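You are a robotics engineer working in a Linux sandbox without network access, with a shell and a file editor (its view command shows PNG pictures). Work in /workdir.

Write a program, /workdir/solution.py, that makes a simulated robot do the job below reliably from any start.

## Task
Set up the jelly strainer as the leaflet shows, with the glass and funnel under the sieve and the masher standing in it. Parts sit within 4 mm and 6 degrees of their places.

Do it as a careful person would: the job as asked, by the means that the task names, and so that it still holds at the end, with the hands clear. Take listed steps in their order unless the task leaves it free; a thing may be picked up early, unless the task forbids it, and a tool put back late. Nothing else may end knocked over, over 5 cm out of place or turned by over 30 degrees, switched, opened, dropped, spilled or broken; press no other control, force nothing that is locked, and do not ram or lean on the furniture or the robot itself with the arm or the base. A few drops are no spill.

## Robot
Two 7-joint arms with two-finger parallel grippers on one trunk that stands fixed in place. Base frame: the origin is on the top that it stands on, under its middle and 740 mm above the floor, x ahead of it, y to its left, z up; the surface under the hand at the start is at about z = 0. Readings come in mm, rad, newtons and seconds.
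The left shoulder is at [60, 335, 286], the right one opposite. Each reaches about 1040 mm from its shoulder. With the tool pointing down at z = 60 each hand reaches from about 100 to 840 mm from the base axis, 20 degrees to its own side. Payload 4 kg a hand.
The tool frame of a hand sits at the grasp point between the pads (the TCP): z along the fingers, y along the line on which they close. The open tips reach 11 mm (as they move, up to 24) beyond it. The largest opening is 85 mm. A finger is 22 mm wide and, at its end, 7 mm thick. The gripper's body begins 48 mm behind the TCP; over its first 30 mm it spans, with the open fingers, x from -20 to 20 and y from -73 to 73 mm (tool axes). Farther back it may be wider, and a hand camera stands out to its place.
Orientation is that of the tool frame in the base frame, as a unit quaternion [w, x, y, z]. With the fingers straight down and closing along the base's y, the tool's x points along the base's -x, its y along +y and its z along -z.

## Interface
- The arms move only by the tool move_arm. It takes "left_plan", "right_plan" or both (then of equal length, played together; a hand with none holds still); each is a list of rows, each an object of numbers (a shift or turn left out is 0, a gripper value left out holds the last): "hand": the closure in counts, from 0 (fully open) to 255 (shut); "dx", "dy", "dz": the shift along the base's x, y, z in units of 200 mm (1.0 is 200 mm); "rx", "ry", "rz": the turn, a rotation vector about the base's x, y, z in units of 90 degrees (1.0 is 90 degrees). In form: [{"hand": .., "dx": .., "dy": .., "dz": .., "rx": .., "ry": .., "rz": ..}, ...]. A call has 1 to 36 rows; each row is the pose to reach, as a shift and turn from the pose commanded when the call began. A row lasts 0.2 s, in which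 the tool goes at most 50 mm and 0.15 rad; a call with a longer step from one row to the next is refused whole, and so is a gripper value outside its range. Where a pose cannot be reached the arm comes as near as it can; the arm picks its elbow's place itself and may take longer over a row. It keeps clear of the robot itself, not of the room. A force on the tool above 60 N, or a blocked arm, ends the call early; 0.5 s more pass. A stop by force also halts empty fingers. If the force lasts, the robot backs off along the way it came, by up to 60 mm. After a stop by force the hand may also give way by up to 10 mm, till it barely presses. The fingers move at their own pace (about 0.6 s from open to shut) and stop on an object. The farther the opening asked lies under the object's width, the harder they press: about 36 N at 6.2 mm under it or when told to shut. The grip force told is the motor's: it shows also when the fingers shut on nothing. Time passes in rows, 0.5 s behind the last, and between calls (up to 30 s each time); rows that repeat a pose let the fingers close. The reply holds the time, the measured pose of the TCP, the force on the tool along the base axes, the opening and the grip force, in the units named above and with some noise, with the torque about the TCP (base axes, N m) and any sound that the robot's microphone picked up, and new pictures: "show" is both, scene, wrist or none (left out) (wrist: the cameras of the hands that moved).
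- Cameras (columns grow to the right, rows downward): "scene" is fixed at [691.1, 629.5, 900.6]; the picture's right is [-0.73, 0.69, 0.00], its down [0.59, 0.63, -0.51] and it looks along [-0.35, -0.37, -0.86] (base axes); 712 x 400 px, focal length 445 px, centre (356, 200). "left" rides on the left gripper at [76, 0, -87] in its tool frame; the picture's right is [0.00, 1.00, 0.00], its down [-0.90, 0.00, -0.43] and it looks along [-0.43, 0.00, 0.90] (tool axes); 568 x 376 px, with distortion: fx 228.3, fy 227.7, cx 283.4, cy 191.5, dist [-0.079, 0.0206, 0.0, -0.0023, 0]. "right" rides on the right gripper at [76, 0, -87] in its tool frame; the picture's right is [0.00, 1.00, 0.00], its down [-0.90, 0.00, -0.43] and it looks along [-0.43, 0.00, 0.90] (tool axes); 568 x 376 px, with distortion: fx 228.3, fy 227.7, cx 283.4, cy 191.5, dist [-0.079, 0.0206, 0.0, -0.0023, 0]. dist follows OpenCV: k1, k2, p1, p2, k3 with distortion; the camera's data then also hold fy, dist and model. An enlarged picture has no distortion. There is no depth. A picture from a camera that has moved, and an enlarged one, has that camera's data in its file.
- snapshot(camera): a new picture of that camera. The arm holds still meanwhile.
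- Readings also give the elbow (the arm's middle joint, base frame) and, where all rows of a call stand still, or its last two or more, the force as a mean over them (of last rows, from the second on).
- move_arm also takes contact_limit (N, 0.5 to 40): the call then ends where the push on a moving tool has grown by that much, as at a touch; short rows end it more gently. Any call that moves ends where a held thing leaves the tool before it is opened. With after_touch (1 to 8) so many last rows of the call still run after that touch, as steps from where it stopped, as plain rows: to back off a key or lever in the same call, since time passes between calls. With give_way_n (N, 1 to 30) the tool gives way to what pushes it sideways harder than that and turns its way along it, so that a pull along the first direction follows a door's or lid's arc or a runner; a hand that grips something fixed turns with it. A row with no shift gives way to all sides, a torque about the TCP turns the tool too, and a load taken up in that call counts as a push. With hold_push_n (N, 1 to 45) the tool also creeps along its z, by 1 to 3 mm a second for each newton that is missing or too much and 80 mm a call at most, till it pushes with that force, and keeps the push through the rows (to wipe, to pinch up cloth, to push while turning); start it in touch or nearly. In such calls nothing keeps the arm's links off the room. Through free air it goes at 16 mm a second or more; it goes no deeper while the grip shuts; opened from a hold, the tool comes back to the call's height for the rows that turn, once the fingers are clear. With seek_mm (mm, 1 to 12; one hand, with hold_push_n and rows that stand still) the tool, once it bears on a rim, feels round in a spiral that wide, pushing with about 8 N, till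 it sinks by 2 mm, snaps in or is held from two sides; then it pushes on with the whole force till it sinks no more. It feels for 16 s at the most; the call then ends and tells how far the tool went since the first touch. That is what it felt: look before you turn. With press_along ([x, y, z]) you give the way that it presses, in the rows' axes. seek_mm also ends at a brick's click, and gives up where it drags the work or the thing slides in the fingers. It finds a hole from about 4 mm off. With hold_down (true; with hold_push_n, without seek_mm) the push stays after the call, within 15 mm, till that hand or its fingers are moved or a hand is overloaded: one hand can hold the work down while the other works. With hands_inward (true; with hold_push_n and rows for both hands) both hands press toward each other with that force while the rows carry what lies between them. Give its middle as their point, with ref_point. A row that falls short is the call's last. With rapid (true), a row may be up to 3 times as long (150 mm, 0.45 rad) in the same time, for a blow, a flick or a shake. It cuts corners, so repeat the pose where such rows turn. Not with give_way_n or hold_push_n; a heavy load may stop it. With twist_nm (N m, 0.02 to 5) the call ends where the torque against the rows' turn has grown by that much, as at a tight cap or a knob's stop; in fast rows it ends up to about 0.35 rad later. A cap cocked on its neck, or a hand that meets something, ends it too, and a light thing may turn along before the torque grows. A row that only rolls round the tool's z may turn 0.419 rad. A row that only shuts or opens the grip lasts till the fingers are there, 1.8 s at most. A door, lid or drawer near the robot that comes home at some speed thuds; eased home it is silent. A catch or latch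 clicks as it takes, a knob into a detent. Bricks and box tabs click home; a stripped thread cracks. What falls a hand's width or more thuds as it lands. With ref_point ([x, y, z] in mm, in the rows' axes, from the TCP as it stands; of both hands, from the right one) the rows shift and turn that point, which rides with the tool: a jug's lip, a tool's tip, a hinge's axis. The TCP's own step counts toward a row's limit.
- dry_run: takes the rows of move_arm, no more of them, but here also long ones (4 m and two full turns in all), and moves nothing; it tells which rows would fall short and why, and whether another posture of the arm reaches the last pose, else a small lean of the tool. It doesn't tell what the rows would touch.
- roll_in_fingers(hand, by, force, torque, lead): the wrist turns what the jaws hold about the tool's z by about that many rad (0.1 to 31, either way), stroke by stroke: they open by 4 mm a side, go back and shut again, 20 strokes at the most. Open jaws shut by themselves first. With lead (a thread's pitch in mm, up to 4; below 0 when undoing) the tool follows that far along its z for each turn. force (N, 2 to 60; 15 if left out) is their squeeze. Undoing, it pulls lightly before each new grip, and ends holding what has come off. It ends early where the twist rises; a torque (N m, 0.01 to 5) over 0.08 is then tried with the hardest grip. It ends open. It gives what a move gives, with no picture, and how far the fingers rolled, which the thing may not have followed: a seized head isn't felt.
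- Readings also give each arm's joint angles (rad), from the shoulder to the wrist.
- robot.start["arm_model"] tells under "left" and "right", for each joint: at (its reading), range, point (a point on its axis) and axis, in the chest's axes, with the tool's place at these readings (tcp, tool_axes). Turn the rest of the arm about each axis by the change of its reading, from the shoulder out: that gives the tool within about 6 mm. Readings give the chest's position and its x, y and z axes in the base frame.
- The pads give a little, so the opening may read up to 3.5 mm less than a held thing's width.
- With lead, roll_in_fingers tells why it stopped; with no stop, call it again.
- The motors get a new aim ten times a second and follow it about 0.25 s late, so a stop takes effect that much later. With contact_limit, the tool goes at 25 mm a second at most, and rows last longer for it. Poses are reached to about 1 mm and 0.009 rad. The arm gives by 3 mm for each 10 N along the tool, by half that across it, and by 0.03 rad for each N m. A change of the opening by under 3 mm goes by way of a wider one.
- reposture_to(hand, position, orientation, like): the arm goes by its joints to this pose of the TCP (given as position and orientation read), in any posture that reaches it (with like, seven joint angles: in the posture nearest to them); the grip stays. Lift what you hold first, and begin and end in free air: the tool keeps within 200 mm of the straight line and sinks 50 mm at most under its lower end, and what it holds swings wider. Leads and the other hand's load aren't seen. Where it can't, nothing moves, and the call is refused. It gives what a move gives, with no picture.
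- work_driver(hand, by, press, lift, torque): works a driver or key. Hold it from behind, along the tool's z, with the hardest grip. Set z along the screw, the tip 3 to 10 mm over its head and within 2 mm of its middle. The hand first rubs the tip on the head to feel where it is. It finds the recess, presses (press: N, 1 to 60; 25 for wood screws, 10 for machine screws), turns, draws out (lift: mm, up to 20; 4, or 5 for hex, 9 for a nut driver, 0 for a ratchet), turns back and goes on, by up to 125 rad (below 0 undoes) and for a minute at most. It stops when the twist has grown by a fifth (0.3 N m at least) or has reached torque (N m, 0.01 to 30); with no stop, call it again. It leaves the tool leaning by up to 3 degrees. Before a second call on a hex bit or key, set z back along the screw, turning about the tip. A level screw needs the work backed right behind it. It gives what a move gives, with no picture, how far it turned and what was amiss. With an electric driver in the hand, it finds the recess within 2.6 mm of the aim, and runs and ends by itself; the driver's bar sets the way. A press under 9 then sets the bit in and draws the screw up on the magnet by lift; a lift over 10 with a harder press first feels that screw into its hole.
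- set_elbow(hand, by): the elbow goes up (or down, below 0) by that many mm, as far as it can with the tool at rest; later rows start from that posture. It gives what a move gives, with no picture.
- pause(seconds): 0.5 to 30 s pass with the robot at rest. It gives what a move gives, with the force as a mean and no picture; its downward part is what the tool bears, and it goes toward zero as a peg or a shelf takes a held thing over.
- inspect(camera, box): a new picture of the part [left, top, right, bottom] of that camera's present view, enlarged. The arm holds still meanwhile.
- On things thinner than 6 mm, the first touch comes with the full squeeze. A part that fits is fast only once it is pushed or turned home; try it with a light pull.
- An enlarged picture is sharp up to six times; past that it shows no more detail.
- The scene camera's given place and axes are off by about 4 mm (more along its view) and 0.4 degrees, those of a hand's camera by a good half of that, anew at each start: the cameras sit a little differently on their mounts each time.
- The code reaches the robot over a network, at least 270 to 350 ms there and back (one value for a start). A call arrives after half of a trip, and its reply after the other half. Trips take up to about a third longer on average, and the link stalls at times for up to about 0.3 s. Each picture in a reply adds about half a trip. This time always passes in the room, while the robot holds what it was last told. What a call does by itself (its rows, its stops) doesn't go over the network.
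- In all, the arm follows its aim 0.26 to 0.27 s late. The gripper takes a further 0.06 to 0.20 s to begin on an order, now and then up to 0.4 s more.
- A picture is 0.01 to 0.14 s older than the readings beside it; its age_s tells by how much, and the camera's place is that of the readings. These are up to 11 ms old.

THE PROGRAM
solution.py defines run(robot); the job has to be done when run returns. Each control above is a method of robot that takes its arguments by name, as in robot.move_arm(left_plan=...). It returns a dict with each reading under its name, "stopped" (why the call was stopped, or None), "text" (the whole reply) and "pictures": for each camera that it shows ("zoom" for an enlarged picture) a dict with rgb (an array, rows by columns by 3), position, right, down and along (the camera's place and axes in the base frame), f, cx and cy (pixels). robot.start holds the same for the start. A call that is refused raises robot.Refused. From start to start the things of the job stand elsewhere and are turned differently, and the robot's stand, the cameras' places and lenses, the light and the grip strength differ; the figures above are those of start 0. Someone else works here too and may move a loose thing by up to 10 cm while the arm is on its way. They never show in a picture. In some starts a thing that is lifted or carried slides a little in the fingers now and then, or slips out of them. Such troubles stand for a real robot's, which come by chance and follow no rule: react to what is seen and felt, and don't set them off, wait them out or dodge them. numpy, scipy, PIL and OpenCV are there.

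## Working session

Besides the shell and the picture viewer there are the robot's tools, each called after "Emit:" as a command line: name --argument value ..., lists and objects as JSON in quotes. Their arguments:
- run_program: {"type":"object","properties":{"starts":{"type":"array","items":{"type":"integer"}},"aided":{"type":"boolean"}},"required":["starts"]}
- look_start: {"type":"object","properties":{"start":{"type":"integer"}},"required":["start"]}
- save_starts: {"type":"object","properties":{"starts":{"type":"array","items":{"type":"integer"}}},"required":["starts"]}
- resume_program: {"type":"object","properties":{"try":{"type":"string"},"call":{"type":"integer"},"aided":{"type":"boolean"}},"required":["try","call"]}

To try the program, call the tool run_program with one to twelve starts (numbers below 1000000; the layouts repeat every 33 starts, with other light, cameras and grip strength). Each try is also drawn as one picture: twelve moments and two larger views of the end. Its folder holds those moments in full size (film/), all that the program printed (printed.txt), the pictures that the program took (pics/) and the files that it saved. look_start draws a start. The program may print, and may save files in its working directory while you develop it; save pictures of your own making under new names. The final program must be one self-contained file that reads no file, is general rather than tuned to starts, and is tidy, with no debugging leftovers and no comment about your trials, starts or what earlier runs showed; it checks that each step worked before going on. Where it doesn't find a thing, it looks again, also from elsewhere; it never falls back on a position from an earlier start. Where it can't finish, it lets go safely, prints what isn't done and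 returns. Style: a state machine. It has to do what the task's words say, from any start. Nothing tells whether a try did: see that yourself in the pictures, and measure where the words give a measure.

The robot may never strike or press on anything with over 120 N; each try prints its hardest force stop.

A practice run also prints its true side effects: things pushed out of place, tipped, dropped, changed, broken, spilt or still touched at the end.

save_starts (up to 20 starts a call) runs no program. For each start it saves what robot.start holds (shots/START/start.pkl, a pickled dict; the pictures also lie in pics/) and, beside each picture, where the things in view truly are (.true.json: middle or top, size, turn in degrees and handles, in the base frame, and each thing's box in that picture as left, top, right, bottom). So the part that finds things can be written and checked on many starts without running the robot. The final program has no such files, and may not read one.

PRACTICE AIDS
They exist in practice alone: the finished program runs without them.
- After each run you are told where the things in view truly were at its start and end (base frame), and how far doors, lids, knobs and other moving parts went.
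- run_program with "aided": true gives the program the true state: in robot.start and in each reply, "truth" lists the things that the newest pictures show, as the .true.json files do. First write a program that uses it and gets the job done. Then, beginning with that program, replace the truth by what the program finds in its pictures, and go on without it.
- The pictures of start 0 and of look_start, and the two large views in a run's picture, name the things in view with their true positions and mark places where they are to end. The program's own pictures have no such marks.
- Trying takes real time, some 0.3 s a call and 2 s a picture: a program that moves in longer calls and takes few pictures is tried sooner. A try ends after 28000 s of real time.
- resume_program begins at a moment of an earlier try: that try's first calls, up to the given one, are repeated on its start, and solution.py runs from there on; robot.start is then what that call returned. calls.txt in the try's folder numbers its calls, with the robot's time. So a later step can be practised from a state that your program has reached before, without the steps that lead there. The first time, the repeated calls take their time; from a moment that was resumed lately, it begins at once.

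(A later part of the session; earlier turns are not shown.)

```bash
cd /workdir && cat src/i_job*
```

```text
# ---------------------------------------------------------------- the job

class State(Enum):
    SURVEY = auto()
    CALIBRATE = auto()
    EXAMINE = auto()
    APPROACH = auto()
    GRASP = auto()
    CARRY = auto()
    INSERT = auto()
    RELEASE = auto()
    CHECK = auto()
    AUDIT = auto()
    LAY_DOWN = auto()
    RECOVER = auto()
    PUT_BACK = auto()
    FINISH = auto()
    DONE = auto()


GOOD_MATCH = 0.38
PATIENCE = 8  # setbacks in one step


class Job:
    """The state machine. Each state is a method that returns the next state."""

    def __init__(self, robot):
        self.robot, self.bench = robot, Bench()
        self.team = Team(robot, self.bench)
        self.first_views = [arm.view(arm.lens) for arm in self.team.arms]
        self.team.enlist(self.first_views)
        self.arm = self.team.arms[0]     # the one at work
        self.grip = GRIPS[GLASS][0]      # how it takes the part
        self.hold = None                 # the frame that its tool is to have in the part's
        self.origin = None               # where the part was taken from
        self.clearing = None             # where it is to be put down, if it cannot go straight to its seat
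        self.audited = True              # whether the stand was looked over since a part was last taken
        self.record = defaultdict(list)  # the setbacks in each step

    @property
    def step(self):
        return next((step for step in STEPS if step not in self.bench.built), None)

    @property
    def setbacks(self):
        return self.record[self.step]

    def run(self):
        state = State.SURVEY
        while state is not State.DONE:
            try:
                state = getattr(self, state.name.lower())()
            except (Setback, self.robot.Refused) as setback:
                print(f"{state.name.lower()}: {setback}")
                self.setbacks.append(setback)
                state = {State.PUT_BACK: State.FINISH, State.FINISH: State.DONE}.get(
                    state, State.RECOVER if len(self.setbacks) < PATIENCE else State.PUT_BACK)

    def next_step(self):
        if not self.step:
            return State.FINISH if self.audited else State.AUDIT
        return State.EXAMINE if self.step.kind in self.bench.upset else State.APPROACH

    # ------------------------------------------------------------ the states

    def survey(self):
        """Looks over the table from both sides and finds the things on it."""
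        bench, team = self.bench, self.team
        views = [] if bench.poses else list(self.first_views)
        for arm in sorted(team.free, key=lambda one: one.pose[1] * one.outward):
            aside = 60 * (len(self.setbacks) % 3)
            for pose in ((450, arm.outward * (220 + aside), 400, np.pi, 25 * DEG, 0),
                         (230 + aside, arm.outward * 130, 380, np.pi, 0, 0), arm.rests[0]):
                with suppress(Setback):
                    team.travel(arm, [np.array(pose, float)], detour=False)
                    views.append(arm.look())
        survey = Survey(views or [arm.look() for arm in team.arms])
        missing = bench.take_stock(survey, [arm.chain.column()[0] for arm in team.arms], self.arm.load)
        if not bench.built:
            team.enlist(self.first_views + views)
        pressing = [kind for kind in missing if kind not in bench.upset or kind is self.step.kind]
        for kind in pressing:
            bench.doubt(kind)
        if pressing:
            raise Lost("not found: " + ", ".join(kind.name for kind in pressing))
        if self.arm.load:
            return State.CARRY
        if not bench.built:
            return State.CALIBRATE
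        return self.next_step() if self.audited else State.AUDIT

    def calibrate(self):
        """Finds out how each hand's camera sits on its mount, from three views of the bare foot."""
        poses = self.bench.poses
        for arm in self.team.free:
            if arm.calibrated:
                continue
            self.arm, views = arm, []
            self.team.park(self.team.other(arm), [poses[FOOT]])
            for before_camera in ((0, 0, 310), (60, -15, 205), (-60, -15, 205)):
                if self.team.face(arm, poses[FOOT][:3, 3] + 30 * UP, before_camera, views):
                    views.append(arm.look(place(poses[FOOT], FOOT.hull(10))))
                    foot = self.locate(FOOT, views[-1], (7, 7, 3, 0, 0, 0.03 if views[1:] else 0.6))
                    poses[FOOT] = upright(*foot[:2, 3], 0, yaw_of(foot))
            if len(views) > 1:
                mount, foot, miss = calibrate(views, arm.mount, poses[FOOT])
                if miss > 0.7:
                    raise Lost("the views of the foot do not agree")
                arm.mount, arm.calibrated, poses[FOOT] = mount, True, foot
        return self.next_step()

    def examine(self):
        """Looks from two sides at a part that may have fallen or may sit askew."""
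        bench, step, kind = self.bench, self.step, self.step.kind
        guess = bench.next_part(kind)
        around = place(guess, kind.middle) + ring(max(kind.radius, kind.height / 2) + 20, 0)
        views = list(islice(self.views_of(np.r_[place(guess, kind.hull(15)), around], 260, 12 * DEG), 2))
        part = self.accept(kind, fit_fallen(views, kind, guess, bench.fixtures()))
        if not bench.sits_right(step, part):
            return State.APPROACH
        bench.tick_off(step, part)
        return self.next_step()

    def approach(self):
        """Chooses the arm and the grip for the next part, and measures the part from above it."""
        step, team = self.step, self.team
        part = self.bench.next_part(step.kind)
        plan = team.assign(step, part, self.arm)
        if not plan:
            if step.kind not in self.bench.upset:
                self.bench.doubt(step.kind)
            raise Lost(f"the {step.kind.name} is out of reach")
        self.arm, tools, seat = plan
        team.tried[self.arm, step] += [tool_pose(tool) for tool in tools]
        self.grip, self.clearing = grip_for(step.kind, part), None if seat.depth else seat
        team.park(team.other(self.arm), [part, seat.pose])
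        goals = [self.over(part, tool, 30) for tool in tools]
        cramped = self.arm.chain.strain(np.array(goals), [-8], hand_balls(FULL_OPENING), team.obstacles(self.arm))
        if toppled(part) or np.isinf(cramped[0]):
            self.arm.set_opening(self.grip.opening)
        chosen = team.travel(self.arm, goals, goals[0][2] - tools[0][2, 3])
        self.hold = np.linalg.inv(part) @ tools[chosen]
        self.arm.rest()
        if abs(yaw_of(np.linalg.inv(part) @ self.sight_part(7))) > 20 * DEG:
            self.bench.upset.setdefault(step.kind, [])
            raise Setback(f"the {step.kind.name} is turned otherwise than it seemed")
        return State.GRASP

    def grasp(self):
        """Lowers the open fingers round the part, shuts them and lifts it free."""
        arm, step = self.arm, self.step
        part = self.bench.poses[step.kind]
        start, height = self.over(part, part @ self.hold, 6), (part @ self.hold)[2, 3]
        arm.glide([raised(start, 20), start], opening=self.grip.opening)
        arm.settle(start)
        arm.shift((0, 0, height - start[2]), pace=5, contact_limit=4)
        if arm.pose[2] > height + 4:
            raise Lost(f"the fingers touched something on their way round the {step.kind.name}")
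        self.origin = self.sight_part(2)
        arm.settle(tool_pose(self.origin @ self.hold))
        arm.set_opening(0)
        self.audited = False
        self.expect_hold()
        arm.load, arm.held = step.kind, np.linalg.inv(arm.tool) @ self.bench.poses.pop(step.kind)
        arm.shift((0, 0, step.lift), pace=10)
        self.expect_hold()
        return State.CARRY

    def carry(self):
        """Brings the part over its seat, or over the clearing."""
        self.bring(self.clearing or self.bench.seat(self.step))
        return State.LAY_DOWN if self.clearing else State.INSERT

    def insert(self):
        """Measures the part in the fingers and the stand under it, and lowers it until it bears."""
        self.sight_load()
        self.sight_stand()
        self.lower(self.bench.seat(self.step), 2.5)
        return State.RELEASE

    def release(self):
        """Lets go and draws the hand up."""
        self.let_go(0)
        return State.CHECK

    def check(self):
        """Measures where the part has come to sit."""
        step, bench = self.step, self.bench
        part = self.sight_seated(step, self.arm.look(place(bench.seat(step).pose, step.kind.hull(10))))
        if part is None or not bench.sits_right(step, part):
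            bench.reopen(step)
            raise Setback(f"the {step.kind.name} does not seem to sit right")
        bench.tick_off(step, part)
        return self.next_step()

    def audit(self):
        """Looks at the stand from the sides until every part fitted so far is seen to sit right."""
        bench, unseen = self.bench, list(self.bench.built)
        top = max(step.seat[2] + step.kind.height for step in unseen)
        for view in self.views_of(place(bench.poses[FOOT], np.r_[ring(92, 0), ring(75, top)]), 320, -18 * DEG):
            with suppress(Lost):
                self.accept(FOOT, best_of(self.fit_stand(view, 3, whole) for whole in (True, False)))
                unseen = [step for step in unseen if self.sight_seated(step, view) is None]
                self.audited = True
            if not unseen:
                return self.next_step()
        if not self.audited:
            raise Lost("the stand is not in sight")
        for step in unseen:
            bench.reopen(step)
        raise Lost("no longer seen in place: " + ", ".join(step.kind.name for step in unseen))

    def lay_down(self):
        """Puts the part down in the clearing."""
        self.sight_load()
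        self.lower(self.clearing, 8)
        self.let_go(45)
        raise Lost(f"the {self.step.kind.name} had to be put down for a new grip")

    def recover(self):
        """Backs off after a setback and decides where to go on."""
        arm, step, lost = self.arm, self.step, isinstance(self.setbacks[-1], Lost)
        if arm.load and self.holds():
            arm.shift((0, 0, np.clip(420 - arm.pose[2], 0, 40)), pace=10)
            return State.SURVEY if lost else State.CARRY
        if arm.load:
            self.bench.upset[step.kind] = [self.bench.seat(step).pose, self.origin]
            arm.load, lost = None, True
        self.back_off()
        return State.EXAMINE if self.next_step() is State.EXAMINE and not lost else State.SURVEY

    def put_back(self):
        """Sets down a part that cannot be fitted, where it came from."""
        step, origin = self.step, self.origin
        if self.arm.load and self.holds():
            seat = (Bed(step.kind, ground_under(step.kind, origin), 20) if toppled(origin)
                    else Seat(step.kind, origin, step.lift))
            self.bring(seat)
            with suppress(Setback):
                self.sight_load()
            self.lower(seat, 25)
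            self.let_go(0)
        self.back_off()
        return State.FINISH

    def finish(self):
        """Draws the hands clear, and tells what is not done."""
        undone = [step.kind.name for step in STEPS if step not in self.bench.built]
        print("Not in place: " + ", ".join(undone) if undone else "The strainer is set up.")
        self.team.park(self.arm, [self.bench.poses.get(FOOT, frame())])
        return State.DONE

    # ------------------------------------------------------------ moves within the states

    def over(self, part, tool, clear):
        """The tool's pose, raised until the finger tips are clear of the part's top."""
        top = place(part, self.step.kind.skin)[:, 2].max()
        return raised(tool_pose(tool), max(top + clear + tip_reach(self.grip.opening) - tool[2, 3], 0))

    def bring(self, seat):
        arm, team = self.arm, self.team
        team.park(team.other(arm), [arm.tool, seat.pose])
        hovers, costs = team.hovers(arm, arm.pose[None], seat, arm.held, hand_balls(self.grip.opening),
                                    team.obstacles(arm))
        team.travel(arm, cheapest(hovers, costs[0], 8), seat.depth + HOVER)
        arm.rest()

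    def lower(self, seat, within):
        """Lowers the part until it bears, which has to be within so much of the seat."""
        arm = self.arm
        poses = seat.puttings(arm.tool, arm.held)
        if not len(poses):
            raise Setback(f"the {seat.kind.name} has turned too far in the fingers")
        seated = poses[abs(wrap(poses[:, 3:] - arm.pose[3:])).sum(1).argmin()]
        entry = raised(seated, seat.depth + 3)
        if not arm.glide([raised(entry, max(arm.pose[2] - entry[2] - 4, 3)), entry], pace=5, contact_limit=5):
            arm.settle(entry)
            arm.shift((0, 0, -seat.depth - 5), pace=4, contact_limit=10)
        self.expect_hold()
        if arm.pose[2] > seated[2] + within:
            raise Setback(f"the {seat.kind.name} stopped {arm.pose[2] - seated[2]:.0f} mm short of its seat")

    def let_go(self, back):
        """Opens the fingers, and draws them back by so much along themselves and then up."""
        arm, step = self.arm, self.step
        part = self.bench.poses[step.kind] = arm.tool @ arm.held
        arm.set_opening(self.grip.opening)
        arm.load, drawn = None, arm.aim @ frame(-back * UP)
        arm.glide([tool_pose(drawn), self.over(part, drawn, 20)], pace=20)
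        arm.set_opening(FULL_OPENING)

    def back_off(self):
        arm = self.arm
        arm.set_opening(max(arm.opening, self.grip.opening))
        arm.shift((0, 0, np.clip(280 - arm.pose[2], 0, 80)), pace=20)
        arm.set_opening(FULL_OPENING)

    # ------------------------------------------------------------ looking and feeling

    def holds(self):
        least, most = self.grip.widths
        return least < self.arm.opening < most

    def expect_hold(self):
        if not self.holds():
            raise Lost(f"the fingers, {self.arm.opening:.0f} mm apart, do not hold the {self.step.kind.name}")

    def views_of(self, points, distance, pitch):
        """Enlarged views of the points, one after the other from different sides."""
        team, middle, views = self.team, frame(points.mean(0)), []
        for self.arm in sorted(team.free, key=lambda arm: abs(gap(middle, frame(arm.chain.shoulder)) - 380)):
            team.park(team.other(self.arm), [middle])
            for aside in (50, -50):
                with suppress(Setback):
                    if team.face(self.arm, middle[:3, 3], (aside, -30, distance), views, pitch):
                        views.append(self.arm.look(points))
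                        yield views[-1]

    def accept(self, kind, fit):
        if fit.match < GOOD_MATCH:
            self.bench.doubt(kind)
            raise Lost(f"the {kind.name} is not where it was")
        self.bench.poses[kind] = fit.pose
        return fit.pose

    def locate(self, kind, view, spread, others=()):
        """Measures a thing near where it was last seen."""
        guess = self.bench.poses[kind]
        pivot = frame(place(guess, kind.middle)) if toppled(guess) else guess
        return self.accept(kind, fit_outline([view], kind.pieces, guess, spread, pivot, others))

    def sight_part(self, spread):
        """Measures the part that is to be taken."""
        kind = self.step.kind
        guess = self.bench.poses[kind]
        view = self.arm.look(place(guess, kind.hull(2 * spread + 6)))
        lean = 0.01 * (kind is LEG and not toppled(guess))
        turn = spread / max(kind.height, kind.radius) if toppled(guess) else spread * kind.period / 24
        return self.locate(kind, view, (spread, spread, 0, lean, lean, turn), self.bench.fixtures())

    def sight_load(self):
        """Measures how the part sits in the fingers."""
        arm = self.arm
        self.expect_hold()
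        guess = arm.tool @ arm.held
        hull = place(guess, arm.load.hull(10))
        fit = fit_held(arm.look(np.r_[hull, hull - 20 * UP]), arm.load, guess)
        if fit.match < GOOD_MATCH:
            raise Setback(f"the {arm.load.name} cannot be made out in the fingers")
        arm.held = np.linalg.inv(arm.tool) @ fit.pose

    def fit_stand(self, view, spread, whole):
        """The fit of the whole stand, or of what its parts leave in sight of the foot."""
        arm, foot, built = self.arm, self.bench.poses[FOOT], self.bench.built_pieces()
        hiding = ([] if whole else [(built, foot)]) + ([(arm.load.pieces, arm.tool @ arm.held)] if arm.load else [])
        pieces = FOOT.pieces + (built if whole else [])
        return fit_outline([view], pieces, foot, (spread, spread, 0, 0, 0, spread / 100), others=hiding)

    def sight_stand(self):
        """Measures the stand under the held part, unless that hides it."""
        step, foot = self.step, self.bench.poses[FOOT]
        view = self.arm.look(place(foot, np.r_[FOOT.hull(5), ring(75, step.seat[2] + step.depth)]))
        fit = self.fit_stand(view, 2, whole=step.kind is not LEG)
        if fit.points > 40:
            self.accept(FOOT, fit)

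    def sight_seated(self, step, view):
        """The pose of a step's part, if the view shows it at its seat; or None."""
        spread = (2, 2, 2, 0.02, 0.02, 0.02 * bool(step.kind.period))
        fit = fit_outline([view], step.kind.pieces, self.bench.seat(step).pose, spread,
                          others=self.bench.fixtures(but=step))
        return fit.pose if fit.match > GOOD_MATCH and self.bench.sits_right(step, fit.pose, 6) else None


def run(robot):
    Job(robot).run()
```

```bash
cd /workdir && cat src/d_shapes* src/f_find*
```

```text
# ---------------------------------------------------------------- shapes

class Lathe:
    """A round solid. Its profile of (radius, height) runs outward, up and back inward."""

    def __init__(self, profile, at=(0, 0, 0)):
        self.at = np.array(at, float)
        self.r, self.z = np.array(profile, float).T
        self.dr, self.dz = np.diff(self.r), np.diff(self.z)
        self.dz[self.dz == 0] = 1e-3

    def shifted(self, by):
        return Lathe(np.c_[self.r, self.z], self.at + by)

    def outline(self, eye, spacing):
        """Points on the contours and sharp rims that face the eye, with their directions."""
        eye = eye - self.at
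        far, bearing = np.hypot(*eye[:2]) + 1e-6, np.arctan2(eye[1], eye[0])
        limit = self.r[:-1] * self.dz + self.dr * (eye[2] - self.z[:-1])
        sharp = abs(wrap(np.diff(np.arctan2(self.dz, self.dr)))) > 42 * DEG
        points, directions = [np.zeros((0, 3))], [np.zeros((0, 3))]
        for i in range(1, len(self.dr)):
            count = int(np.clip(2 * np.pi * self.r[i] / spacing, 12, 72))
            angles = np.linspace(0, 2 * np.pi, count, endpoint=False)
            lower, upper = (self.dz[j] * far * np.cos(angles) > limit[j] for j in (i - 1, i))
            angles = bearing + angles[lower | upper if sharp[i - 1] else lower != upper]
            points.append(self.r[i] * heading(angles) + self.z[i] * UP)
            directions.append(heading(angles + np.pi / 2))
        for i in np.flatnonzero(abs(limit) < abs(self.dz) * far):
            for angle in bearing + np.array([-1, 1]) * np.arccos(limit[i] / (self.dz[i] * far)):
                start = self.r[i] * heading(angle) + self.z[i] * UP
                line = along_line(start, self.dr[i] * heading(angle) + self.dz[i] * UP, eye, spacing)
                points.append(line[0])
                directions.append(line[1])
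        return np.concatenate(points) + self.at, np.concatenate(directions)

    def hides(self, points, eye):
        start, ray = (points - self.at)[..., None], unit(eye - points)[..., None]
        level, climb = self.r[:-1] * self.dz + self.dr * (start[:, 2] - self.z[:-1]), self.dr * ray[:, 2]
        a = self.dz ** 2 * (ray[:, :2] ** 2).sum(1) - climb ** 2 + 1e-12
        b = self.dz ** 2 * (ray[:, :2] * start[:, :2]).sum(1) - climb * level
        c = self.dz ** 2 * (start[:, :2] ** 2).sum(1) - level ** 2
        root = np.sqrt(np.maximum(b * b - a * c, 0))
        distance = np.array([root - b, -root - b]) / a
        share = (start[:, 2] + distance * ray[:, 2] - self.z[:-1]) / self.dz
        crossed = (root > 1e-3 * self.dz ** 2) & (distance > 1) & (share > 0) & (share < 1)
        return crossed.any((0, 2))


class Brick:
    """A box between two corners."""

    def __init__(self, low, high):
        self.bounds = np.sort(np.array([low, high], float), axis=0)

    def outline(self, eye, spacing):
        facing, lines = np.array([eye < self.bounds[0], eye > self.bounds[1]]), []
        for along, a, b in ((0, 1, 2), (1, 2, 0), (2, 0, 1)):
            for i, j in ((0, 0), (0, 1), (1, 0), (1, 1)):
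                if facing[i, a] or facing[j, b]:
                    start = self.bounds[0].copy()
                    start[[a, b]] = self.bounds[i, a], self.bounds[j, b]
                    span = np.eye(3)[along] * (self.bounds[1] - self.bounds[0])
                    lines.append(along_line(start, span, eye, spacing))
        return tuple(np.concatenate(column) for column in zip(*lines))

    def hides(self, points, eye):
        distances = (self.bounds[:, None] - points) / (unit(eye - points) + 1e-12)
        return np.maximum(distances.min(0).max(1), 0) + 1 < distances.max(0).min(1)


class Wires:
    """Straight edges, each given by its two ends."""

    def __init__(self, ends):
        self.ends = np.array(ends, float)

    def outline(self, eye, spacing):
        lines = [along_line(start, end - start, eye, spacing / 2) for start, end in self.ends]
        return tuple(np.concatenate(column) for column in zip(*lines))

    def hides(self, points, eye):
        return np.zeros(len(points), bool)


def along_line(start, span, eye, spacing):
    count = int(np.clip(np.linalg.norm(np.cross(span, unit(eye - start - span / 2))) / spacing + 0.5, 0, 30))
    return start + (np.arange(count)[:, None] + 0.5) / max(count, 1) * span, np.tile(unit(span), (count, 1))


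def ring(radius, height, count=12):
    return radius * heading(np.arange(count) * 2 * np.pi / count) + height * UP


@dataclass(frozen=True, eq=False, repr=False)
class Kind:
    """What one kind of thing looks like."""
    name: str
    pieces: list        # its solids
    radius: float
    height: float
    tint: str           # its colour, as a key of TINTS
    body: np.ndarray    # points that show that colour
    around: np.ndarray  # points that do not
    period: float = 0   # the turn after which it looks the same; 0 if it is round
    lying: float = 0    # the lean at which it rests on its side; 0 if it does not

    @property
    def middle(self):
        return self.height / 2 * UP

    def hull(self, margin=0.0):
        return np.r_[ring(self.radius + margin, -margin / 2), ring(self.radius + margin, self.height + margin / 2)]

    @cached_property
    def skin(self):
        """Points all over a thing that is made of round solids."""
        rings = [piece.at + ring(r, z, 4 * int(r / 16 + 1)) for piece in self.pieces
                 for r0, z0, dr, dz in zip(piece.r, piece.z, piece.dr, piece.dz) if dz > 0.1
                 for r, z in np.linspace((r0, z0), (r0 + dr, z0 + dz), int(dz / 20) + 2)]
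        return np.unique(np.concatenate(rings).round(1), axis=0)

    def resting(self, lean):
        """Its pose on the table at this lean, with its middle over the origin."""
        pose = frame(axes=Rotation.from_rotvec((0, lean, 0)).as_matrix()) @ frame(-self.middle)
        return frame(-place(pose, self.skin)[:, 2].min() * UP) @ pose

    def on_its_side(self):
        """Points that show its colour when it lies on its side, and points that do not."""
        pose, steps = self.resting(self.lying), np.arange(-126, 127, 14)
        grid = table_grid(steps, steps).reshape(-1, 3) + place(pose, self.middle)
        apart = np.linalg.norm(grid[:, None, :2] - place(pose, self.skin)[:, :2], axis=-1).min(1)
        core = self.middle + (self.skin[::len(self.skin) // 60 * 2 + 1] - self.middle) * (0.5, 0.5, 0.85)
        return place(pose, core), grid[(apart > 16) & (apart < 30)]


TRIPOD = ring(70, 0, 3)
BLOCK_HOLES = np.array([(-50, 0, 8), (0, 0, 8), (50, 0, 8)], float)
FOOT_PLATE, SOCKET_TOP, LEG_SHOULDER = 13.0, 47.0, 178.0
FUNNEL_LEDGE, SIEVE_FLANGE, SIEVE_FLOOR = 14.0, 69.0, 3.8

FOOT = Kind(
    "foot",
    [Lathe([(0, 0), (86, 0), (86, 10), (0, 10)])]
    + [Lathe([(11.5, 13), (11.5, SOCKET_TOP), (6, SOCKET_TOP), (6, 13)], at) for at in TRIPOD],
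    86, 47, "blue", np.r_[ring(20, 10, 6), ring(50, 10), ring(76, 10)], ring(105, 0), 120 * DEG)
HOOP = Kind(
    "hoop",
    [Lathe([(52, 0), (56, 0), (56, 16), (49, 16), (49, 0), (52, 0)])]
    + [Lathe([(11, 0), (11, 10), (4.6, 10), (4.6, 0)], at) for at in TRIPOD],
    81, 16, "blue", ring(52.5, 15, 24), np.r_[ring(25, 0), ring(95, 0, 6)], 120 * DEG)
FUNNEL = Kind(
    "funnel",
    [Lathe([(19, 0), (21, 0), (21, 14), (27, 14), (40, 36), (40, 46), (37, 46), (37, 36), (18.2, 15),
            (17.5, 0), (19, 0)])],
    40, 46, "red", np.r_[ring(33, 46), ring(22, 46, 6)], ring(70, 25), lying=62 * DEG)
GLASS = Kind(
    "glass",
    [Lathe([(0, 0), (26, 0), (28, 4), (28, 62), (25.5, 71), (25.5, 78), (22.5, 78), (22.5, 70), (25, 4)])],
    28, 78, "white", np.r_[ring(19, 15, 6), ring(20, 42, 6), ring(21, 72, 8)], ring(62, 39), lying=90 * DEG)
SIEVE = Kind(
    "sieve",
    [Lathe([(0, 0), (25, 0), (44, 52), (48, 69), (55, 69), (55, 72), (48, 72), (48, 84), (45, 84), (45, 69),
            (41.5, 52), (22.3, 3.5), (0, 3.5)])],
    55, 84, "grey", np.r_[ring(39, 84), ring(20, 84, 6)], ring(85, 50), lying=67 * DEG)
MASHER = Kind(
    "masher",
    [Lathe([(0, 0), (21, 0), (24, 21), (21.5, 38), (11, 59), (11, 96), (15, 106.5), (15, 116), (8, 122),
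            (0, 122)])],
    24, 122, "beech", np.r_[ring(16, 22, 8), ring(5, 60, 3), ring(5, 85, 3), ring(8, 110, 3)], ring(50, 10),
    lying=95 * DEG)
LEG = Kind(
    "leg",
    [Lathe([(0, 0), (4.6, 0), (6, 2), (6, LEG_SHOULDER), (4, LEG_SHOULDER), (4, 191), (1.5, 197),
            (0, 197)])],
    6, 197, "white", np.linspace((0, 0, 5), (0, 0, 175), 18), ring(20, 90), lying=90 * DEG)
BLOCK = Kind(
    "leg block", [Brick((-80, -35, 0), (80, 35, 38))],
    88, 38, "brown", corners((-70, -35, 0, 35, 70), (-25, 0, 25), (38,)),
    np.r_[corners((-60, 0, 60), (-62, 62), (19,)), corners((-105, 105), (-15, 15), (19,))], np.pi)
SHEET = np.array([(-210, -95, 3), (210, -95, 3), (210, 52, 264), (-210, 52, 264)], float)
LEAFLET = Kind(
    "leaflet", [Wires(np.stack([SHEET, np.roll(SHEET, 1, axis=0)], 1))],
    230, 265, "paper", np.linspace(np.linspace((-190, -86, 20), (190, -86, 20), 7),
                                   np.linspace((-190, 38, 240), (190, 38, 240), 7), 4).reshape(-1, 3),
    np.r_[corners((-180, -90, 0, 90, 180), (-120,), (0,)), corners((-240, 240), (-100, -60), (0,))], 2 * np.pi)
QUINCE = Kind("quince", [], 48, 92, "yellow", np.r_[ring(24, 42), ring(8, 60, 3)], ring(75, 42))

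# ---------------------------------------------------------------- finding things on the table

# Lower and upper bounds of redness, blueness and brightness, counted from the table's own.
TINTS = {
    "table": ((-0.06, -0.1, -0.7), (0.07, 0.07, 0.5)),
    "blue": ((-9, 0.33, -9), (-0.24, 9, 9)),
    "red": ((0.45, -9, -9), (9, 9, 9)),
    "white": ((-0.3, 0.07, -0.2), (-0.06, 0.33, 9)),
    "grey": ((-0.27, 0.16, -1.5), (-0.08, 0.4, 0.2)),
    "beech": ((0.032, -0.26, -9), (0.22, -0.02, 9)),
    "brown": ((0.068, -0.2, -9), (0.3, 0.11, 0.0)),
    "paper": ((-0.17, 0.0, -9), (-0.035, 0.22, 0.1)),
    "yellow": ((-0.2, -9, -9), (0.15, -0.27, 9)),
}
# Shade and warm light redden the table too; for the woods, so much of all three counts as redness.
REDNESS = {"beech": (1, 0, 0.125), "brown": (1, 0.9, 0)}
CELL = 5.0
TABLE = table_grid(np.arange(-220, 900, CELL), np.arange(-900, 900, CELL))


def tinted(colours, tint):
    low, high = np.array(TINTS[tint], np.float32)
    if tint in REDNESS:
        colours = np.dstack([colours @ np.array(REDNESS[tint], np.float32), colours[..., 1:]])
    inside = np.minimum(colours - low, high - colours) / np.array([0.04, 0.04, 0.2], np.float32)
    return np.clip(inside + 0.5, 0, 1).prod(-1)


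class Survey:
    """What a set of wide views tells about where things stand."""

    def __init__(self, views):
        self.views, self.layers = views, {}

    def layer(self, tint, height):
        """For each place at this height: the share of the views that show the tint there."""
        if (tint, height) not in self.layers:
            votes, voters = 0.0, 0.2
            for view in self.views:
                pixels = view.project(TABLE + height * UP)
                seen = view.sample(view.unhidden, pixels)
                votes = votes + seen * view.sample(tinted(view.colour - view.table_colour, tint), pixels)
                voters = voters + seen
            self.layers[tint, height] = votes / voters
        return self.layers[tint, height]

    def wood(self, share):
        """Where so many of the views show the table top, without specks and small gaps."""
        cells = cv2.morphologyEx(np.uint8(self.layer("table", 0) > share), cv2.MORPH_OPEN, np.ones((5, 5)))
        return cv2.morphologyEx(cells, cv2.MORPH_CLOSE, np.ones((21, 21)))

    @cached_property
    def inland(self):
        """How far each place lies inside the hull of the robot's stand and the table top round it."""
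        stand = np.uint8((abs(TABLE[..., 0] - 20) < 40) & (abs(TABLE[..., 1]) < 380))
        stretches = cv2.findContours(self.wood(0.3) | stand, cv2.RETR_EXTERNAL, cv2.CHAIN_APPROX_SIMPLE)[0]
        top = cv2.fillConvexPoly(stand, cv2.convexHull(max(stretches, key=cv2.contourArea)), 1)
        return CELL * cv2.distanceTransform(top, cv2.DIST_L2, 3)

    @property
    def bare(self):
        """How far the bare table top reaches round each place."""
        return np.minimum(CELL * cv2.distanceTransform(self.wood(0.4), cv2.DIST_L2, 3), self.inland - 40)

    def share(self, tint, points):
        return np.mean([np.roll(self.layer(tint, 20 * round(z / 20)), (-round(x / CELL), -round(y / CELL)), (0, 1))
                        for x, y, z in points], axis=0)

    def candidates(self, kind, taken, count, lying=False):
        """The places, outside the taken ones, where the colours look most like this kind."""
        body, around = kind.on_its_side() if lying else (kind.body, kind.around)
        period = np.pi if lying else kind.period
        yaws = np.arange(0, period, 7.5 * DEG) if period >= np.pi else [0.0]
        stances = [upright(0, 0, height, yaw) for yaw in yaws for height in ((0, 15) if lying else (0,))]
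        scores = np.array([self.share(kind.tint, place(stance, body))
                           - self.share(kind.tint, place(stance, around)) for stance in stances])
        possible = np.linalg.norm(TABLE, axis=-1) < 820 if kind is LEAFLET else self.inland > 0.7 * kind.radius
        best = scores.max(0) * possible
        room = clearance(taken, TABLE[:, :, None] + (40 if lying else 5) * UP, 0)
        best[room < np.clip(kind.radius - 10, 5, 20)] = 0
        for _ in range(count):
            cell = np.unravel_index(best.argmax(), best.shape)
            if best[cell] < 0.15:
                break
            pose = frame(TABLE[cell]) @ stances[scores[:, cell[0], cell[1]].argmax()]
            yield pose @ kind.resting(kind.lying) if lying else pose, best[cell]
            best[np.linalg.norm(TABLE - TABLE[cell], axis=-1) < 60] = 0

    def nearest_views(self, kind, guess):
        """The three views that show a thing best."""
        def merit(view):
            seen = view.sample(view.unhidden, view.project(place(guess, kind.body))[None]).mean()
            return seen ** 2 / np.linalg.norm(view.camera[:3, 3] - guess[:3, 3])

        return sorted(self.views, key=merit)[-3:]

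    def confirm(self, kind, guess):
        """The mean of an upright outline's fits in the views that show the place best."""
        shift, turn = 6 + kind.radius / 25, 24 / kind.radius if kind.period >= np.pi else kind.period / 3.4
        fits = [fit_outline([view], kind.pieces, guess, (shift, shift, 0, 0, 0, turn))
                for view in self.nearest_views(kind, guess)]
        fits = sorted((fit for fit in fits if fit.points), key=lambda fit: fit.match * np.sqrt(fit.points))
        if not fits:
            return Fit(guess)
        match = np.average([fit.match for fit in fits], weights=[fit.points for fit in fits])
        return Fit(fits[-1].pose, match, fits[-1].points)

    def fits(self, kind, taken, known, hints, others):
        """Fits at the known and the likely places, and how well the colour speaks for each.

        If hints is None the thing stands on the table; else it may be at a hint, or lie anywhere.
        """
        guesses = [] if kind is LEG else list(self.candidates(kind, taken, 8 if kind is LEAFLET else 3))
        guesses = [(pose, 0.5) for pose in known] + guesses
        if hints is None:
            return [(self.confirm(kind, guess), colour) for guess, colour in guesses]
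        guesses = guesses[:3] + [(hint, 0.5) for hint in hints]
        if kind.lying:
            guesses += self.candidates(kind, taken, 3, lying=True)
        return [(fit_fallen(self.nearest_views(kind, guess), kind, guess, others), colour)
                for guess, colour in guesses]

    def find(self, kind, taken, known, doubted, hints, others):
        """The likeliest pose of this kind, or None. Each doubt about a place halves its rating."""
        best, best_rating = None, 0.01
        for fit, colour in self.fits(kind, taken, known, hints, others):
            rating = colour * fit.match ** 2 / 2 ** sum(gap(fit.pose, pose) < 25 for pose in doubted)
            if rating > best_rating:
                best, best_rating = fit.pose, rating
        return best

    def wall(self, outward):
        """How far to this side the table meets a wall; infinite if none is in sight."""
        strip = table_grid(np.arange(120, 480, CELL), outward * np.arange(200, 1200, CELL))
        seen = warm = wood = np.zeros(strip.shape[:2], bool)
        for view in self.views:
            pixels = view.project(strip)
            shown = view.sample(view.unhidden - view.glare.max(-1), pixels) > 0.5
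            colour = view.sample(view.colour, pixels) - view.table_colour
            seen, warm = seen | shown, warm | shown & (colour[..., 0] + 0.1 * colour[..., 2].clip(0) > -0.045)
            wood = wood | shown & (tinted(colour, "table") > 0.5)
        seen, warm, wood = (cells.sum(0).reshape(-1, 4).mean(1) * CELL for cells in (seen, warm, wood))
        bands = np.flatnonzero(seen >= 60)
        last_warm, last_wood = (bands[some[bands] > 0.1 * seen[bands]].max(initial=-1) for some in (warm, wood))
        return 200 + 4 * CELL * (min(last_wood, last_warm) + 1) if (bands > last_warm).sum() >= 8 else np.inf
```

```bash
cd /workdir && cat src/b_view* src/c_motion*
```

```text
# ---------------------------------------------------------------- pictures

def camera_frame(picture):
    axes = np.stack([picture["right"], picture["down"], picture["along"]], 1)
    return frame(picture["position"], Rotation.from_matrix(axes).as_matrix())


def table_grid(xs, ys):
    return np.stack(np.meshgrid(xs, ys, [0.0], indexing="ij"), -1)[:, :, 0]


def corners(xs, ys, zs):
    return np.array([(x, y, z) for x in xs for y in ys for z in zs], float)


def gripper_hulls(opening):
    """Convex pieces, in the tool frame, that cover what a hand's camera sees of its gripper."""
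    tip, half = tip_reach(opening), opening / 2
    knuckle = corners((-14, 15), (half, half + 27), (tip - 60, tip - 36))
    finger = [corners((-11.3, 11.3), (half - 0.3, half + 7.8), (tip - 38, tip + 0.5)),
              np.r_[corners((-8, 8), (half + 10,), (tip - 3,)),
                    corners((-9, 9), (half + 5, half + 17), (tip - 38,))],
              np.r_[knuckle, corners((-20, 20), (half / 4 + 4, 70), (-78, -62))]]
    palm = corners((-20, 38), (-42, 42), (-86, -70))
    return finger + [piece * (1, -1, 1) for piece in finger] + [palm]


class View:
    """A picture with the frame of its camera and, from a hand, that of the tool."""

    def __init__(self, picture, camera, tool=None, opening=None):
        self.picture, self.camera, self.tool, self.opening = picture, camera, tool, opening

    def project(self, points):
        local = (np.asarray(points, float) - self.camera[:3, 3]) @ self.camera[:3, :3]
        depth = np.maximum(local[..., 2], 1.0)
        x, y = np.clip(local[..., 0] / depth, -3, 3), np.clip(local[..., 1] / depth, -3, 3)
        lens = self.picture
        if "dist" in lens:
            k1, k2, p1, p2, k3 = lens["dist"]
            r2 = x * x + y * y
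            gain = 1 + r2 * (k1 + r2 * (k2 + r2 * k3))
            x, y = (x * gain + 2 * p1 * x * y + p2 * (r2 + 2 * x * x),
                    y * gain + 2 * p2 * x * y + p1 * (r2 + 2 * y * y))
        return np.stack([lens["cx"] + lens["f"] * x, lens["cy"] + lens.get("fy", lens["f"]) * y], -1)

    @cached_property
    def unhidden(self):
        """1 where the picture shows the room, 0 at its border and on the camera's own gripper."""
        mask = np.zeros(self.picture["rgb"].shape[:2], np.float32)
        mask[3:-3, 3:-3] = 1
        for hull in gripper_hulls(self.opening) if self.opening is not None else []:
            pixels = self.project(place(self.tool, hull)).round().astype(np.int32)
            cv2.fillConvexPoly(mask, cv2.convexHull(pixels), 0)
        return cv2.erode(mask, np.ones((5, 5), np.uint8))

    @cached_property
    def smooth(self):
        return cv2.GaussianBlur(self.picture["rgb"].astype(np.float32), (0, 0), 0.7) + 12

    @cached_property
    def glare(self):
        """For each colour channel: 1 where it is too bright to show anything."""
        return np.float32(cv2.blur(self.picture["rgb"], (5, 5)) > 243)

    @cached_property
    def colour(self):
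        """Logarithmic redness, blueness and brightness: light and colour cast only shift them."""
        red, green, blue = np.log(self.smooth).transpose(2, 0, 1)
        return np.dstack([red - green, blue - green, (red + green + blue) / 3])

    @staticmethod
    def sample(image, pixels):
        """The image's values at a two-dimensional array of pixels."""
        pixels = np.clip(pixels, -9, 9999).astype(np.float32)
        return cv2.remap(image, pixels[..., 0], pixels[..., 1], cv2.INTER_LINEAR,
                         borderMode=cv2.BORDER_REPLICATE)

    @cached_property
    def table_colour(self):
        """The commonest colour of the table top in front of the robot."""
        pixels = self.project(table_grid(np.arange(0, 560, 8), np.arange(-400, 560, 8)))
        colours = self.sample(self.colour, pixels)[self.sample(self.unhidden, pixels) > 0.5]
        likeness = np.linalg.norm(colours[::20, None, :2] - colours[::4, :2], axis=-1) < 0.04
        return np.median(colours[::4][likeness[likeness.sum(1).argmax()]], axis=0)


# ---------------------------------------------------------------- obstacles

class Rod:
    """A capsule round a line segment."""

    def __init__(self, start, end, radius):
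        self.start, self.radius = np.array(start, float), radius
        self.span = np.array(end, float) - self.start

    def distance(self, points):
        offset = points - self.start
        share = np.clip(offset @ self.span / max(self.span @ self.span, 1e-6), 0, 1)
        return np.linalg.norm(offset - share[..., None] * self.span, axis=-1) - self.radius


class Slab:
    """A box of the given half sizes, grown sideways by a radius: also a cylinder."""

    def __init__(self, pose, height, half=(0, 0), radius=0.0):
        self.inverse, self.height, self.half, self.radius = np.linalg.inv(pose), height, half, radius

    def distance(self, points):
        local = place(self.inverse, points)
        side = np.linalg.norm(np.maximum(abs(local[..., :2]) - self.half, 0), axis=-1) - self.radius
        over = abs(local[..., 2] - self.height / 2) - self.height / 2
        return np.hypot(np.maximum(side, 0), np.maximum(over, 0))


def clearance(obstacles, centres, radii):
    """The least distance from each set of balls to the obstacles."""
    least = np.full(centres.shape[:-2], 1000.0)
    for obstacle in obstacles:
        least = np.minimum(least, (obstacle.distance(centres) - radii).min(-1))
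    return least


MAST = [Slab(frame(), 80, radius=48), Slab(upright(-22, 0), 108, half=(100, 33)),
        Rod((0, 0, 100), (-190, 0, 650), 25), Rod((-190, 0, 650), (-130, 0, 830), 75)]


# ---------------------------------------------------------------- the arms

FULL_OPENING = 85.0
UPPER_ARM, FOREARM, WRIST_TO_TCP = 420.8, 314.4, 309.5


def tip_reach(opening):
    """How far the finger tips stand beyond the TCP."""
    return np.sqrt(57.0 ** 2 - (opening / 2 - 5.3) ** 2) - 32.5


def hand_balls(opening):
    """Balls (x, y, z, radius) in the tool frame that cover fingers, camera and wrist."""
    tip, half = tip_reach(opening), opening / 2
    balls = [(0, 0, -105, 44), (0, 0, -150, 46), (0, 0, -200, 48), (0, 0, -250, 52),
             (82, 0, -99, 32), (50, 0, -125, 25)]
    for side in (-1, 1):
        balls += [(x, side * (half + 4), tip - 7, 7) for x in (-5, 5)]
        balls += [(0, side * (half + 6), tip - 24, 12), (0, side * (half + 12), tip - 45, 19),
                  (0, side * (half / 2 + 29), -62, 25), (0, side * 42, -90, 24),
                  (55, side * 22, -165, 30)]
    return np.array(balls, float)


def load_balls(kind, held):
    return np.c_[place(held, kind.skin), np.full(len(kind.skin), 3.0)]


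class Chain:
    """The kinematics of one arm, for many postures at once."""

    def __init__(self, model, chest):
        self.zero, self.limits = np.array(model["at"]), np.array(model["range"])
        self.points, self.tcp = place(chest, model["point"]), place(chest, model["tcp"])
        self.axes = unit(np.array(model["axis"]) @ chest[:3, :3].T)
        self.tool = Rotation.from_matrix(chest[:3, :3] @ np.array(model["tool_axes"]).T).as_matrix()
        self.shoulder = np.r_[self.points[0, :2], self.points[1, 2]]
        self.sense = np.sign(self.axes[0, 2])
        self.skew = np.cross(np.eye(3), self.axes[:, None])

    def forward(self, joints):
        """The TCP, the tool's axes, and each joint's point and axis."""
        turn, shift = np.tile(np.eye(3), (len(joints), 1, 1)), np.zeros((len(joints), 3))
        points, axes = [], []
        for point, axis, skew, angle in zip(self.points, self.axes, self.skew, (joints - self.zero).T):
            points.append(turn @ point + shift)
            axes.append(turn @ axis)
            angle = angle[:, None, None]
            turn = turn @ (np.eye(3) + np.sin(angle) * skew + (1 - np.cos(angle)) * (skew @ skew))
            shift = points[-1] - turn @ point
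        return turn @ self.tcp + shift, turn @ self.tool, np.stack(points, 1), np.stack(axes, 1)

    def converge(self, joints, poses, rounds):
        """Least joint steps to the poses, as the robot takes them, and the slack left there."""
        goal = tool_axes(poses)
        for _ in range(rounds):
            tcp, tool, points, axes = self.forward(joints)
            error = np.c_[(poses[:, :3] - tcp) / 1000,
                          Rotation.from_matrix(goal @ tool.transpose(0, 2, 1)).as_rotvec()]
            slope = np.concatenate([np.cross(axes, tcp[:, None] - points) / 1000, axes], -1)
            normal = slope.transpose(0, 2, 1) @ slope + 2e-5 * np.eye(6)
            step = (slope @ np.linalg.solve(normal, error[..., None]))[..., 0]
            size = abs(step).max(1)
            joints = joints + step / np.maximum(size / 0.6, 1)[:, None]
        room = np.minimum(joints - self.limits[:, 0], self.limits[:, 1] - joints)
        room[:, [0, 2, 4, 6]] = (room[:, [0, 2, 4, 6]] + 0.05) / 3
        nimble = np.hypot(np.sin(joints[:, 1]), 0.6 * np.cos(joints[:, 2])) / 3 - 0.01
        slack = np.min([room.min(1), (joints[:, 3] - 0.3) / 2, nimble], axis=0)
        return joints, np.where(size < 0.05, slack, -1.0)

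    def bearing(self, poses):
        return np.arctan2(poses[..., 1] - self.shoulder[1], poses[..., 0] - self.shoulder[0])

    def unwound(self, poses, twist=0.0):
        """The poses with their yaw counted so that the wrist's twist is nearest to the given one."""
        poses = np.array(poses, float)
        middle = self.bearing(poses) + np.pi + twist
        poses[..., 3] = middle + wrap(poses[..., 3] - middle)
        return poses

    def posture(self, poses):
        """Joint angles with the elbow upright, and their slack."""
        wrist = poses[:, :3] - WRIST_TO_TCP * tool_axes(poses)[:, :, 2]
        bearing, offset = self.bearing(wrist), wrist - self.shoulder
        far = np.clip(np.linalg.norm(offset, axis=1), 200, 730)
        elbow = np.arccos((far ** 2 - UPPER_ARM ** 2 - FOREARM ** 2) / (2 * UPPER_ARM * FOREARM))
        lift = np.arccos(unit(offset)[:, 2]) - np.arcsin(FOREARM * np.sin(elbow) / far)
        bend = np.pi - lift - elbow + poses[:, 4] * np.cos(poses[:, 3] - bearing)
        none = np.zeros(len(poses))
        seed = np.c_[self.sense * bearing, lift, none, elbow, none, np.maximum(bend, 0.2),
                     self.sense * wrap(poses[:, 3] - bearing - np.pi)]
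        return self.converge(seed, poses, 9)

    def follow(self, joints, paths):
        """The postures along each path of poses, and their slack."""
        joints, postures, slacks = np.tile(joints, (len(paths), 1)), [], []
        for poses in paths.transpose(1, 0, 2):
            joints, slack = self.converge(joints, poses, 3)
            postures.append(joints)
            slacks.append(slack)
        return np.stack(postures, 1), np.stack(slacks, 1)

    def column(self):
        foot = self.shoulder * [1, 1, 0]
        return [Rod(foot, foot + 150 * UP, 53), Rod(self.shoulder - 60 * UP, self.shoulder, 68)]

    def rods(self, joints):
        """The whole arm as an obstacle."""
        tcp, tool, points, _ = (value[0] for value in self.forward(joints[None]))
        hand = frame(tcp, tool)
        return self.column() + [
            Rod(points[1], points[3], 68), Rod(points[3], points[5], 62), Rod(points[5], tcp, 55),
            Rod(*place(hand, [(0, -45, -60), (0, 45, -60)]), 35),
            Rod(*place(hand, [(75, 0, -99), (55, 0, -165)]), 48)]

    def room(self, joints, balls, obstacles):
        """The clearance of the arm and of balls that ride on the tool, for each posture."""
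        tcp, tool, points, _ = self.forward(joints.reshape(-1, 7))
        carried = tcp[:, None] + balls[:, :3] @ tool.transpose(0, 2, 1)
        limbs = np.concatenate([np.linspace(points[:, 1], points[:, 3], 5, axis=1)[:, 2:4],
                                np.linspace(points[:, 3], points[:, 5], 5, axis=1)], 1)
        least = np.minimum(clearance(obstacles + self.column(), carried, balls[:, 3]),
                           clearance(obstacles, limbs, 62))
        upper, offset = unit(points[:, 3] - points[:, 1])[:, None], carried - points[:, None, 1]
        along = np.clip((offset * upper).sum(-1, keepdims=True), 0, UPPER_ARM)
        own = np.linalg.norm(offset - along * upper, axis=-1) - balls[:, 3] - 50
        over_table = 2 * (carried[..., 2] - balls[:, 3] - 5)[:, balls[:, 3] > 20]
        return np.min([least, own.min(1), over_table.min(1)], axis=0).reshape(joints.shape[:-1])

    def strain(self, poses, rises, balls, obstacles):
        """How awkward each pose is at the worst of these heights over it; infinite if it won't do."""
        if not len(poses):
            return np.zeros(0)
        joints, slack = self.posture(np.concatenate([raised(poses, rise) for rise in rises]))
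        room, reached = np.zeros(len(slack)), slack > 0.035
        if reached.any():
            room[reached] = self.room(joints[reached], balls, obstacles)
        cost = 2000 * np.maximum(0.16 - slack, 0) + 6 * np.maximum(30 - room, 0)
        return np.where(room > 3, cost, np.inf).reshape(len(rises), -1).max(0)

    def routes(self, start, goal, floor):
        """Ways up, across and down at several heights: straight, arched, or bowed round the column."""
        share = np.linspace(0, 1, 25)[1:, None]
        hump, ends = np.sin(np.pi * share), np.array([start, goal])
        reach, bearing = np.linalg.norm(ends[:, :2] - self.shoulder[:2], axis=1), self.bearing(ends)
        for height, arch, bow in product(floor + np.array([0, 50, 110, 170, 260]), (0, 100), (None, 0, 80, -80)):
            first, last = (raised(end, max(height - end[2], 0)) for end in ends)
            across = first + share * (last - first)
            across[:, :3] += arch * hump * UP
            if bow is not None:
                radius = reach[0] + share * (reach[1] - reach[0]) + bow * hump
                arc = heading(bearing[0] + share[:, 0] * (bearing[1] - bearing[0]))
                across[:, :2] = (self.shoulder + radius * arc)[:, :2]
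            yield np.r_[np.linspace(start, first, 5), across, np.linspace(last, goal, 5)[1:]]

    def route(self, joints, start, goal, balls, obstacles, floor, sink):
        """The best clear way to the goal after which the tool can still sink by so much, or None."""
        start = self.unwound(start, self.sense * joints[6])
        paths = np.array(list(self.routes(start, self.unwound(goal), floor)))
        postures, slack = self.follow(joints, paths)
        room = self.room(postures, balls, obstacles)
        steps = np.linalg.norm(np.diff(paths[..., :3], axis=1), axis=-1)
        cost = (steps.sum(1) + ((steps + 5) * (np.maximum(45 - room[:, 1:], 0) / 14) ** 3).sum(1)
                + 5000 * np.maximum(0.1 - slack.min(1), 0) + 500 * (abs(postures[:, -1, 2]) > 1.5))
        cost[self.converge(postures[:, -1], raised(paths[:, -1], -sink), 4)[1] < 0.03] = np.inf
        at_ends = np.minimum(room[:, 0], np.maximum(room[:, -1], 5)) - 3
        cost += 1e5 * (room.min(1) < np.minimum(at_ends, 8))
        cost[room.min(1) < np.minimum(at_ends, 2)] = np.inf
        cost[slack.min(1) < np.clip(slack[:, 0] - 0.002, -0.1, 0.012)] = np.inf
        best = cost.argmin()
        return paths[best] if np.isfinite(cost[best]) else None


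class Arm:
    """One arm with its gripper and camera."""

    def __init__(self, robot, side):
        start = robot.start
        chest = frame(start["chest position"], np.array(start["chest axes"]).T)
        self.robot, self.side = robot, side
        self.chain = Chain(start["arm_model"][side], chest)
        self.outward = np.sign(self.chain.shoulder[1])
        self.rests = np.array([(*(self.chain.shoulder + 230 * heading(bearing))[:2], 400, np.pi + bearing, 0, 0)
                               for bearing in self.outward * np.array([0, 35, 70, 100, -30]) * DEG])
        self.load = self.held = None  # the kind of part in the fingers, and its frame in the tool's
        self.read(start)
        self.aim = self.tool
        self.lens = start["pictures"][side]
        self.told_mount = np.linalg.inv(self.tool) @ camera_frame(self.lens)
        self.mount, self.calibrated = self.told_mount, False

    def read(self, reply):
        w, x, y, z = reply[f"{self.side}_orientation"]
        self.tool = frame(reply[f"{self.side}_position"], Rotation.from_quat([x, y, z, w]).as_matrix())
        self.joints = np.array(reply[f"{self.side}_joint angles"])
        self.opening = reply[f"{self.side}_gripper_width"]
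        self.force = np.array(reply.get(f"{self.side}_mean force", reply[f"{self.side}_contact_force"]))

    @property
    def pose(self):
        return tool_pose(self.tool)

    def balls(self):
        balls = hand_balls(self.opening)
        return np.r_[balls, load_balls(self.load, self.held)] if self.load else balls

    def play(self, tools, opening=None, **options):
        """Runs through tool frames, one to a row. Returns why it ended early, or None."""
        for first in range(0, len(tools), 36):
            rows = []
            for tool in tools[first:first + 36]:
                shift = (tool[:3, 3] - self.aim[:3, 3]) / 200
                turn = Rotation.from_matrix(tool[:3, :3] @ self.aim[:3, :3].T).as_rotvec() / (np.pi / 2)
                rows.append(dict(zip(("dx", "dy", "dz", "rx", "ry", "rz"), np.r_[shift, turn].tolist())))
            if opening is not None:
                rows[0]["hand"] = int(np.clip(round(255 * (1 - opening / FULL_OPENING)), 0, 255))
            reply = self.robot.move_arm(**{f"{self.side}_plan": rows}, **options)
            self.read(reply)
            short = "out of reach" in reply["text"] or np.linalg.norm((tool - self.tool)[:3, 3]) > 25
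            trouble = reply["stopped"] or (f"the {self.side} hand fell short" if short else None)
            self.aim = self.tool if trouble else tool
            if trouble:
                return trouble
        return None

    def glide(self, poses, pace=45.0, **options):
        """Moves smoothly through the poses at up to pace mm a row."""
        poses = np.vstack([tool_pose(self.aim), poses])
        poses[:, 3] = np.unwrap(poses[:, 3])
        steps = np.diff(poses, axis=0)
        rows = np.maximum(np.linalg.norm(steps[:, :3], axis=1) / pace, abs(steps[:, 3:]).sum(1) / 0.14)
        marks = np.r_[0, np.cumsum(rows + 1e-9)]
        speeds = np.r_[0.5, np.ones(int(marks[-1])), 0.5]
        moments = np.cumsum(speeds) * marks[-1] / speeds.sum()
        samples = np.stack([np.interp(moments, marks, column) for column in poses.T], 1)
        return self.play([tool_frame(pose) for pose in samples], **options)

    def shift(self, change, **options):
        """Changes the commanded pose by so much."""
        return self.glide([tool_pose(self.aim) + np.r_[change, np.zeros(6 - len(change))]], **options)

    def settle(self, pose):
        """Corrects the commanded pose until the measured one is the wanted one."""
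        for _ in range(3):
            error = pose - self.pose
            error[3:] = wrap(error[3:])
            if np.linalg.norm(error * [1, 1, 0.5, 40, 40, 40]) < 0.75:
                break
            trouble = self.shift(error, pace=4, contact_limit=6)
            if trouble:
                raise Setback(trouble)

    def set_opening(self, opening):
        return self.play([self.aim] * 2, opening)

    def rest(self):
        """Lets the arm come to rest, and reads it."""
        self.read(self.robot.pause(seconds=0.5))

    def raise_elbow(self, balls, obstacles):
        """Brings a leaning elbow upright, if there is room for it."""
        joints, slack = self.chain.posture(self.pose[None])
        now, upright_elbow = self.chain.forward(np.r_[self.joints[None], joints])[2][:, 3]
        leaning = np.linalg.norm(upright_elbow - now) > 70 and upright_elbow[2] > now[2] + 2
        possible = abs(self.joints[2]) < 1.5 and slack[0] > 0
        if leaning and possible and self.chain.room(joints, balls, obstacles)[0] > 10:
            self.read(self.robot.set_elbow(hand=self.side, by=float(upright_elbow[2] - now[2] + 5)))

    def swing(self, goals, balls, obstacles):
        """Goes by the joints into the plainest posture at the first goal to which there is a way."""
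        for goal, joints, slack in zip(goals, *self.chain.posture(goals)):
            if abs(joints - self.joints).max() < 0.3:
                return
            if slack > 0 and self.chain.room(np.linspace(self.joints, joints, 30), balls, obstacles).min() > 25:
                x, y, z, w = Rotation.from_matrix(tool_axes(goal)).as_quat().tolist()
                with suppress(self.robot.Refused):
                    self.read(self.robot.reposture_to(hand=self.side, position=goal[:3].tolist(),
                                                      orientation=[w, x, y, z], like=joints.tolist()))
                    self.aim = self.tool
                    return

    def view(self, picture):
        tool = camera_frame(picture) @ np.linalg.inv(self.told_mount)
        return View(picture, tool @ self.mount, tool, self.opening)

    def look(self, points=None):
        """A new picture: the whole view, or enlarged on the given points."""
        if points is None:
            return self.view(self.robot.snapshot(camera=self.side)["pictures"][self.side])
        size = np.array(self.lens["rgb"].shape[1::-1])
        pixels = View(self.lens, self.tool @ self.mount).project(points)
        low, high = np.clip(pixels.min(0), 0, size - 60), np.clip(pixels.max(0), 60, size)
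        half = np.maximum(high - low, 60) / 2
        middle = np.clip((low + high) / 2, half, size - half)
        box = [int(edge) for edge in np.r_[middle - half, middle + half]]
        return self.view(self.robot.inspect(camera=self.side, box=box)["pictures"]["zoom"])
```

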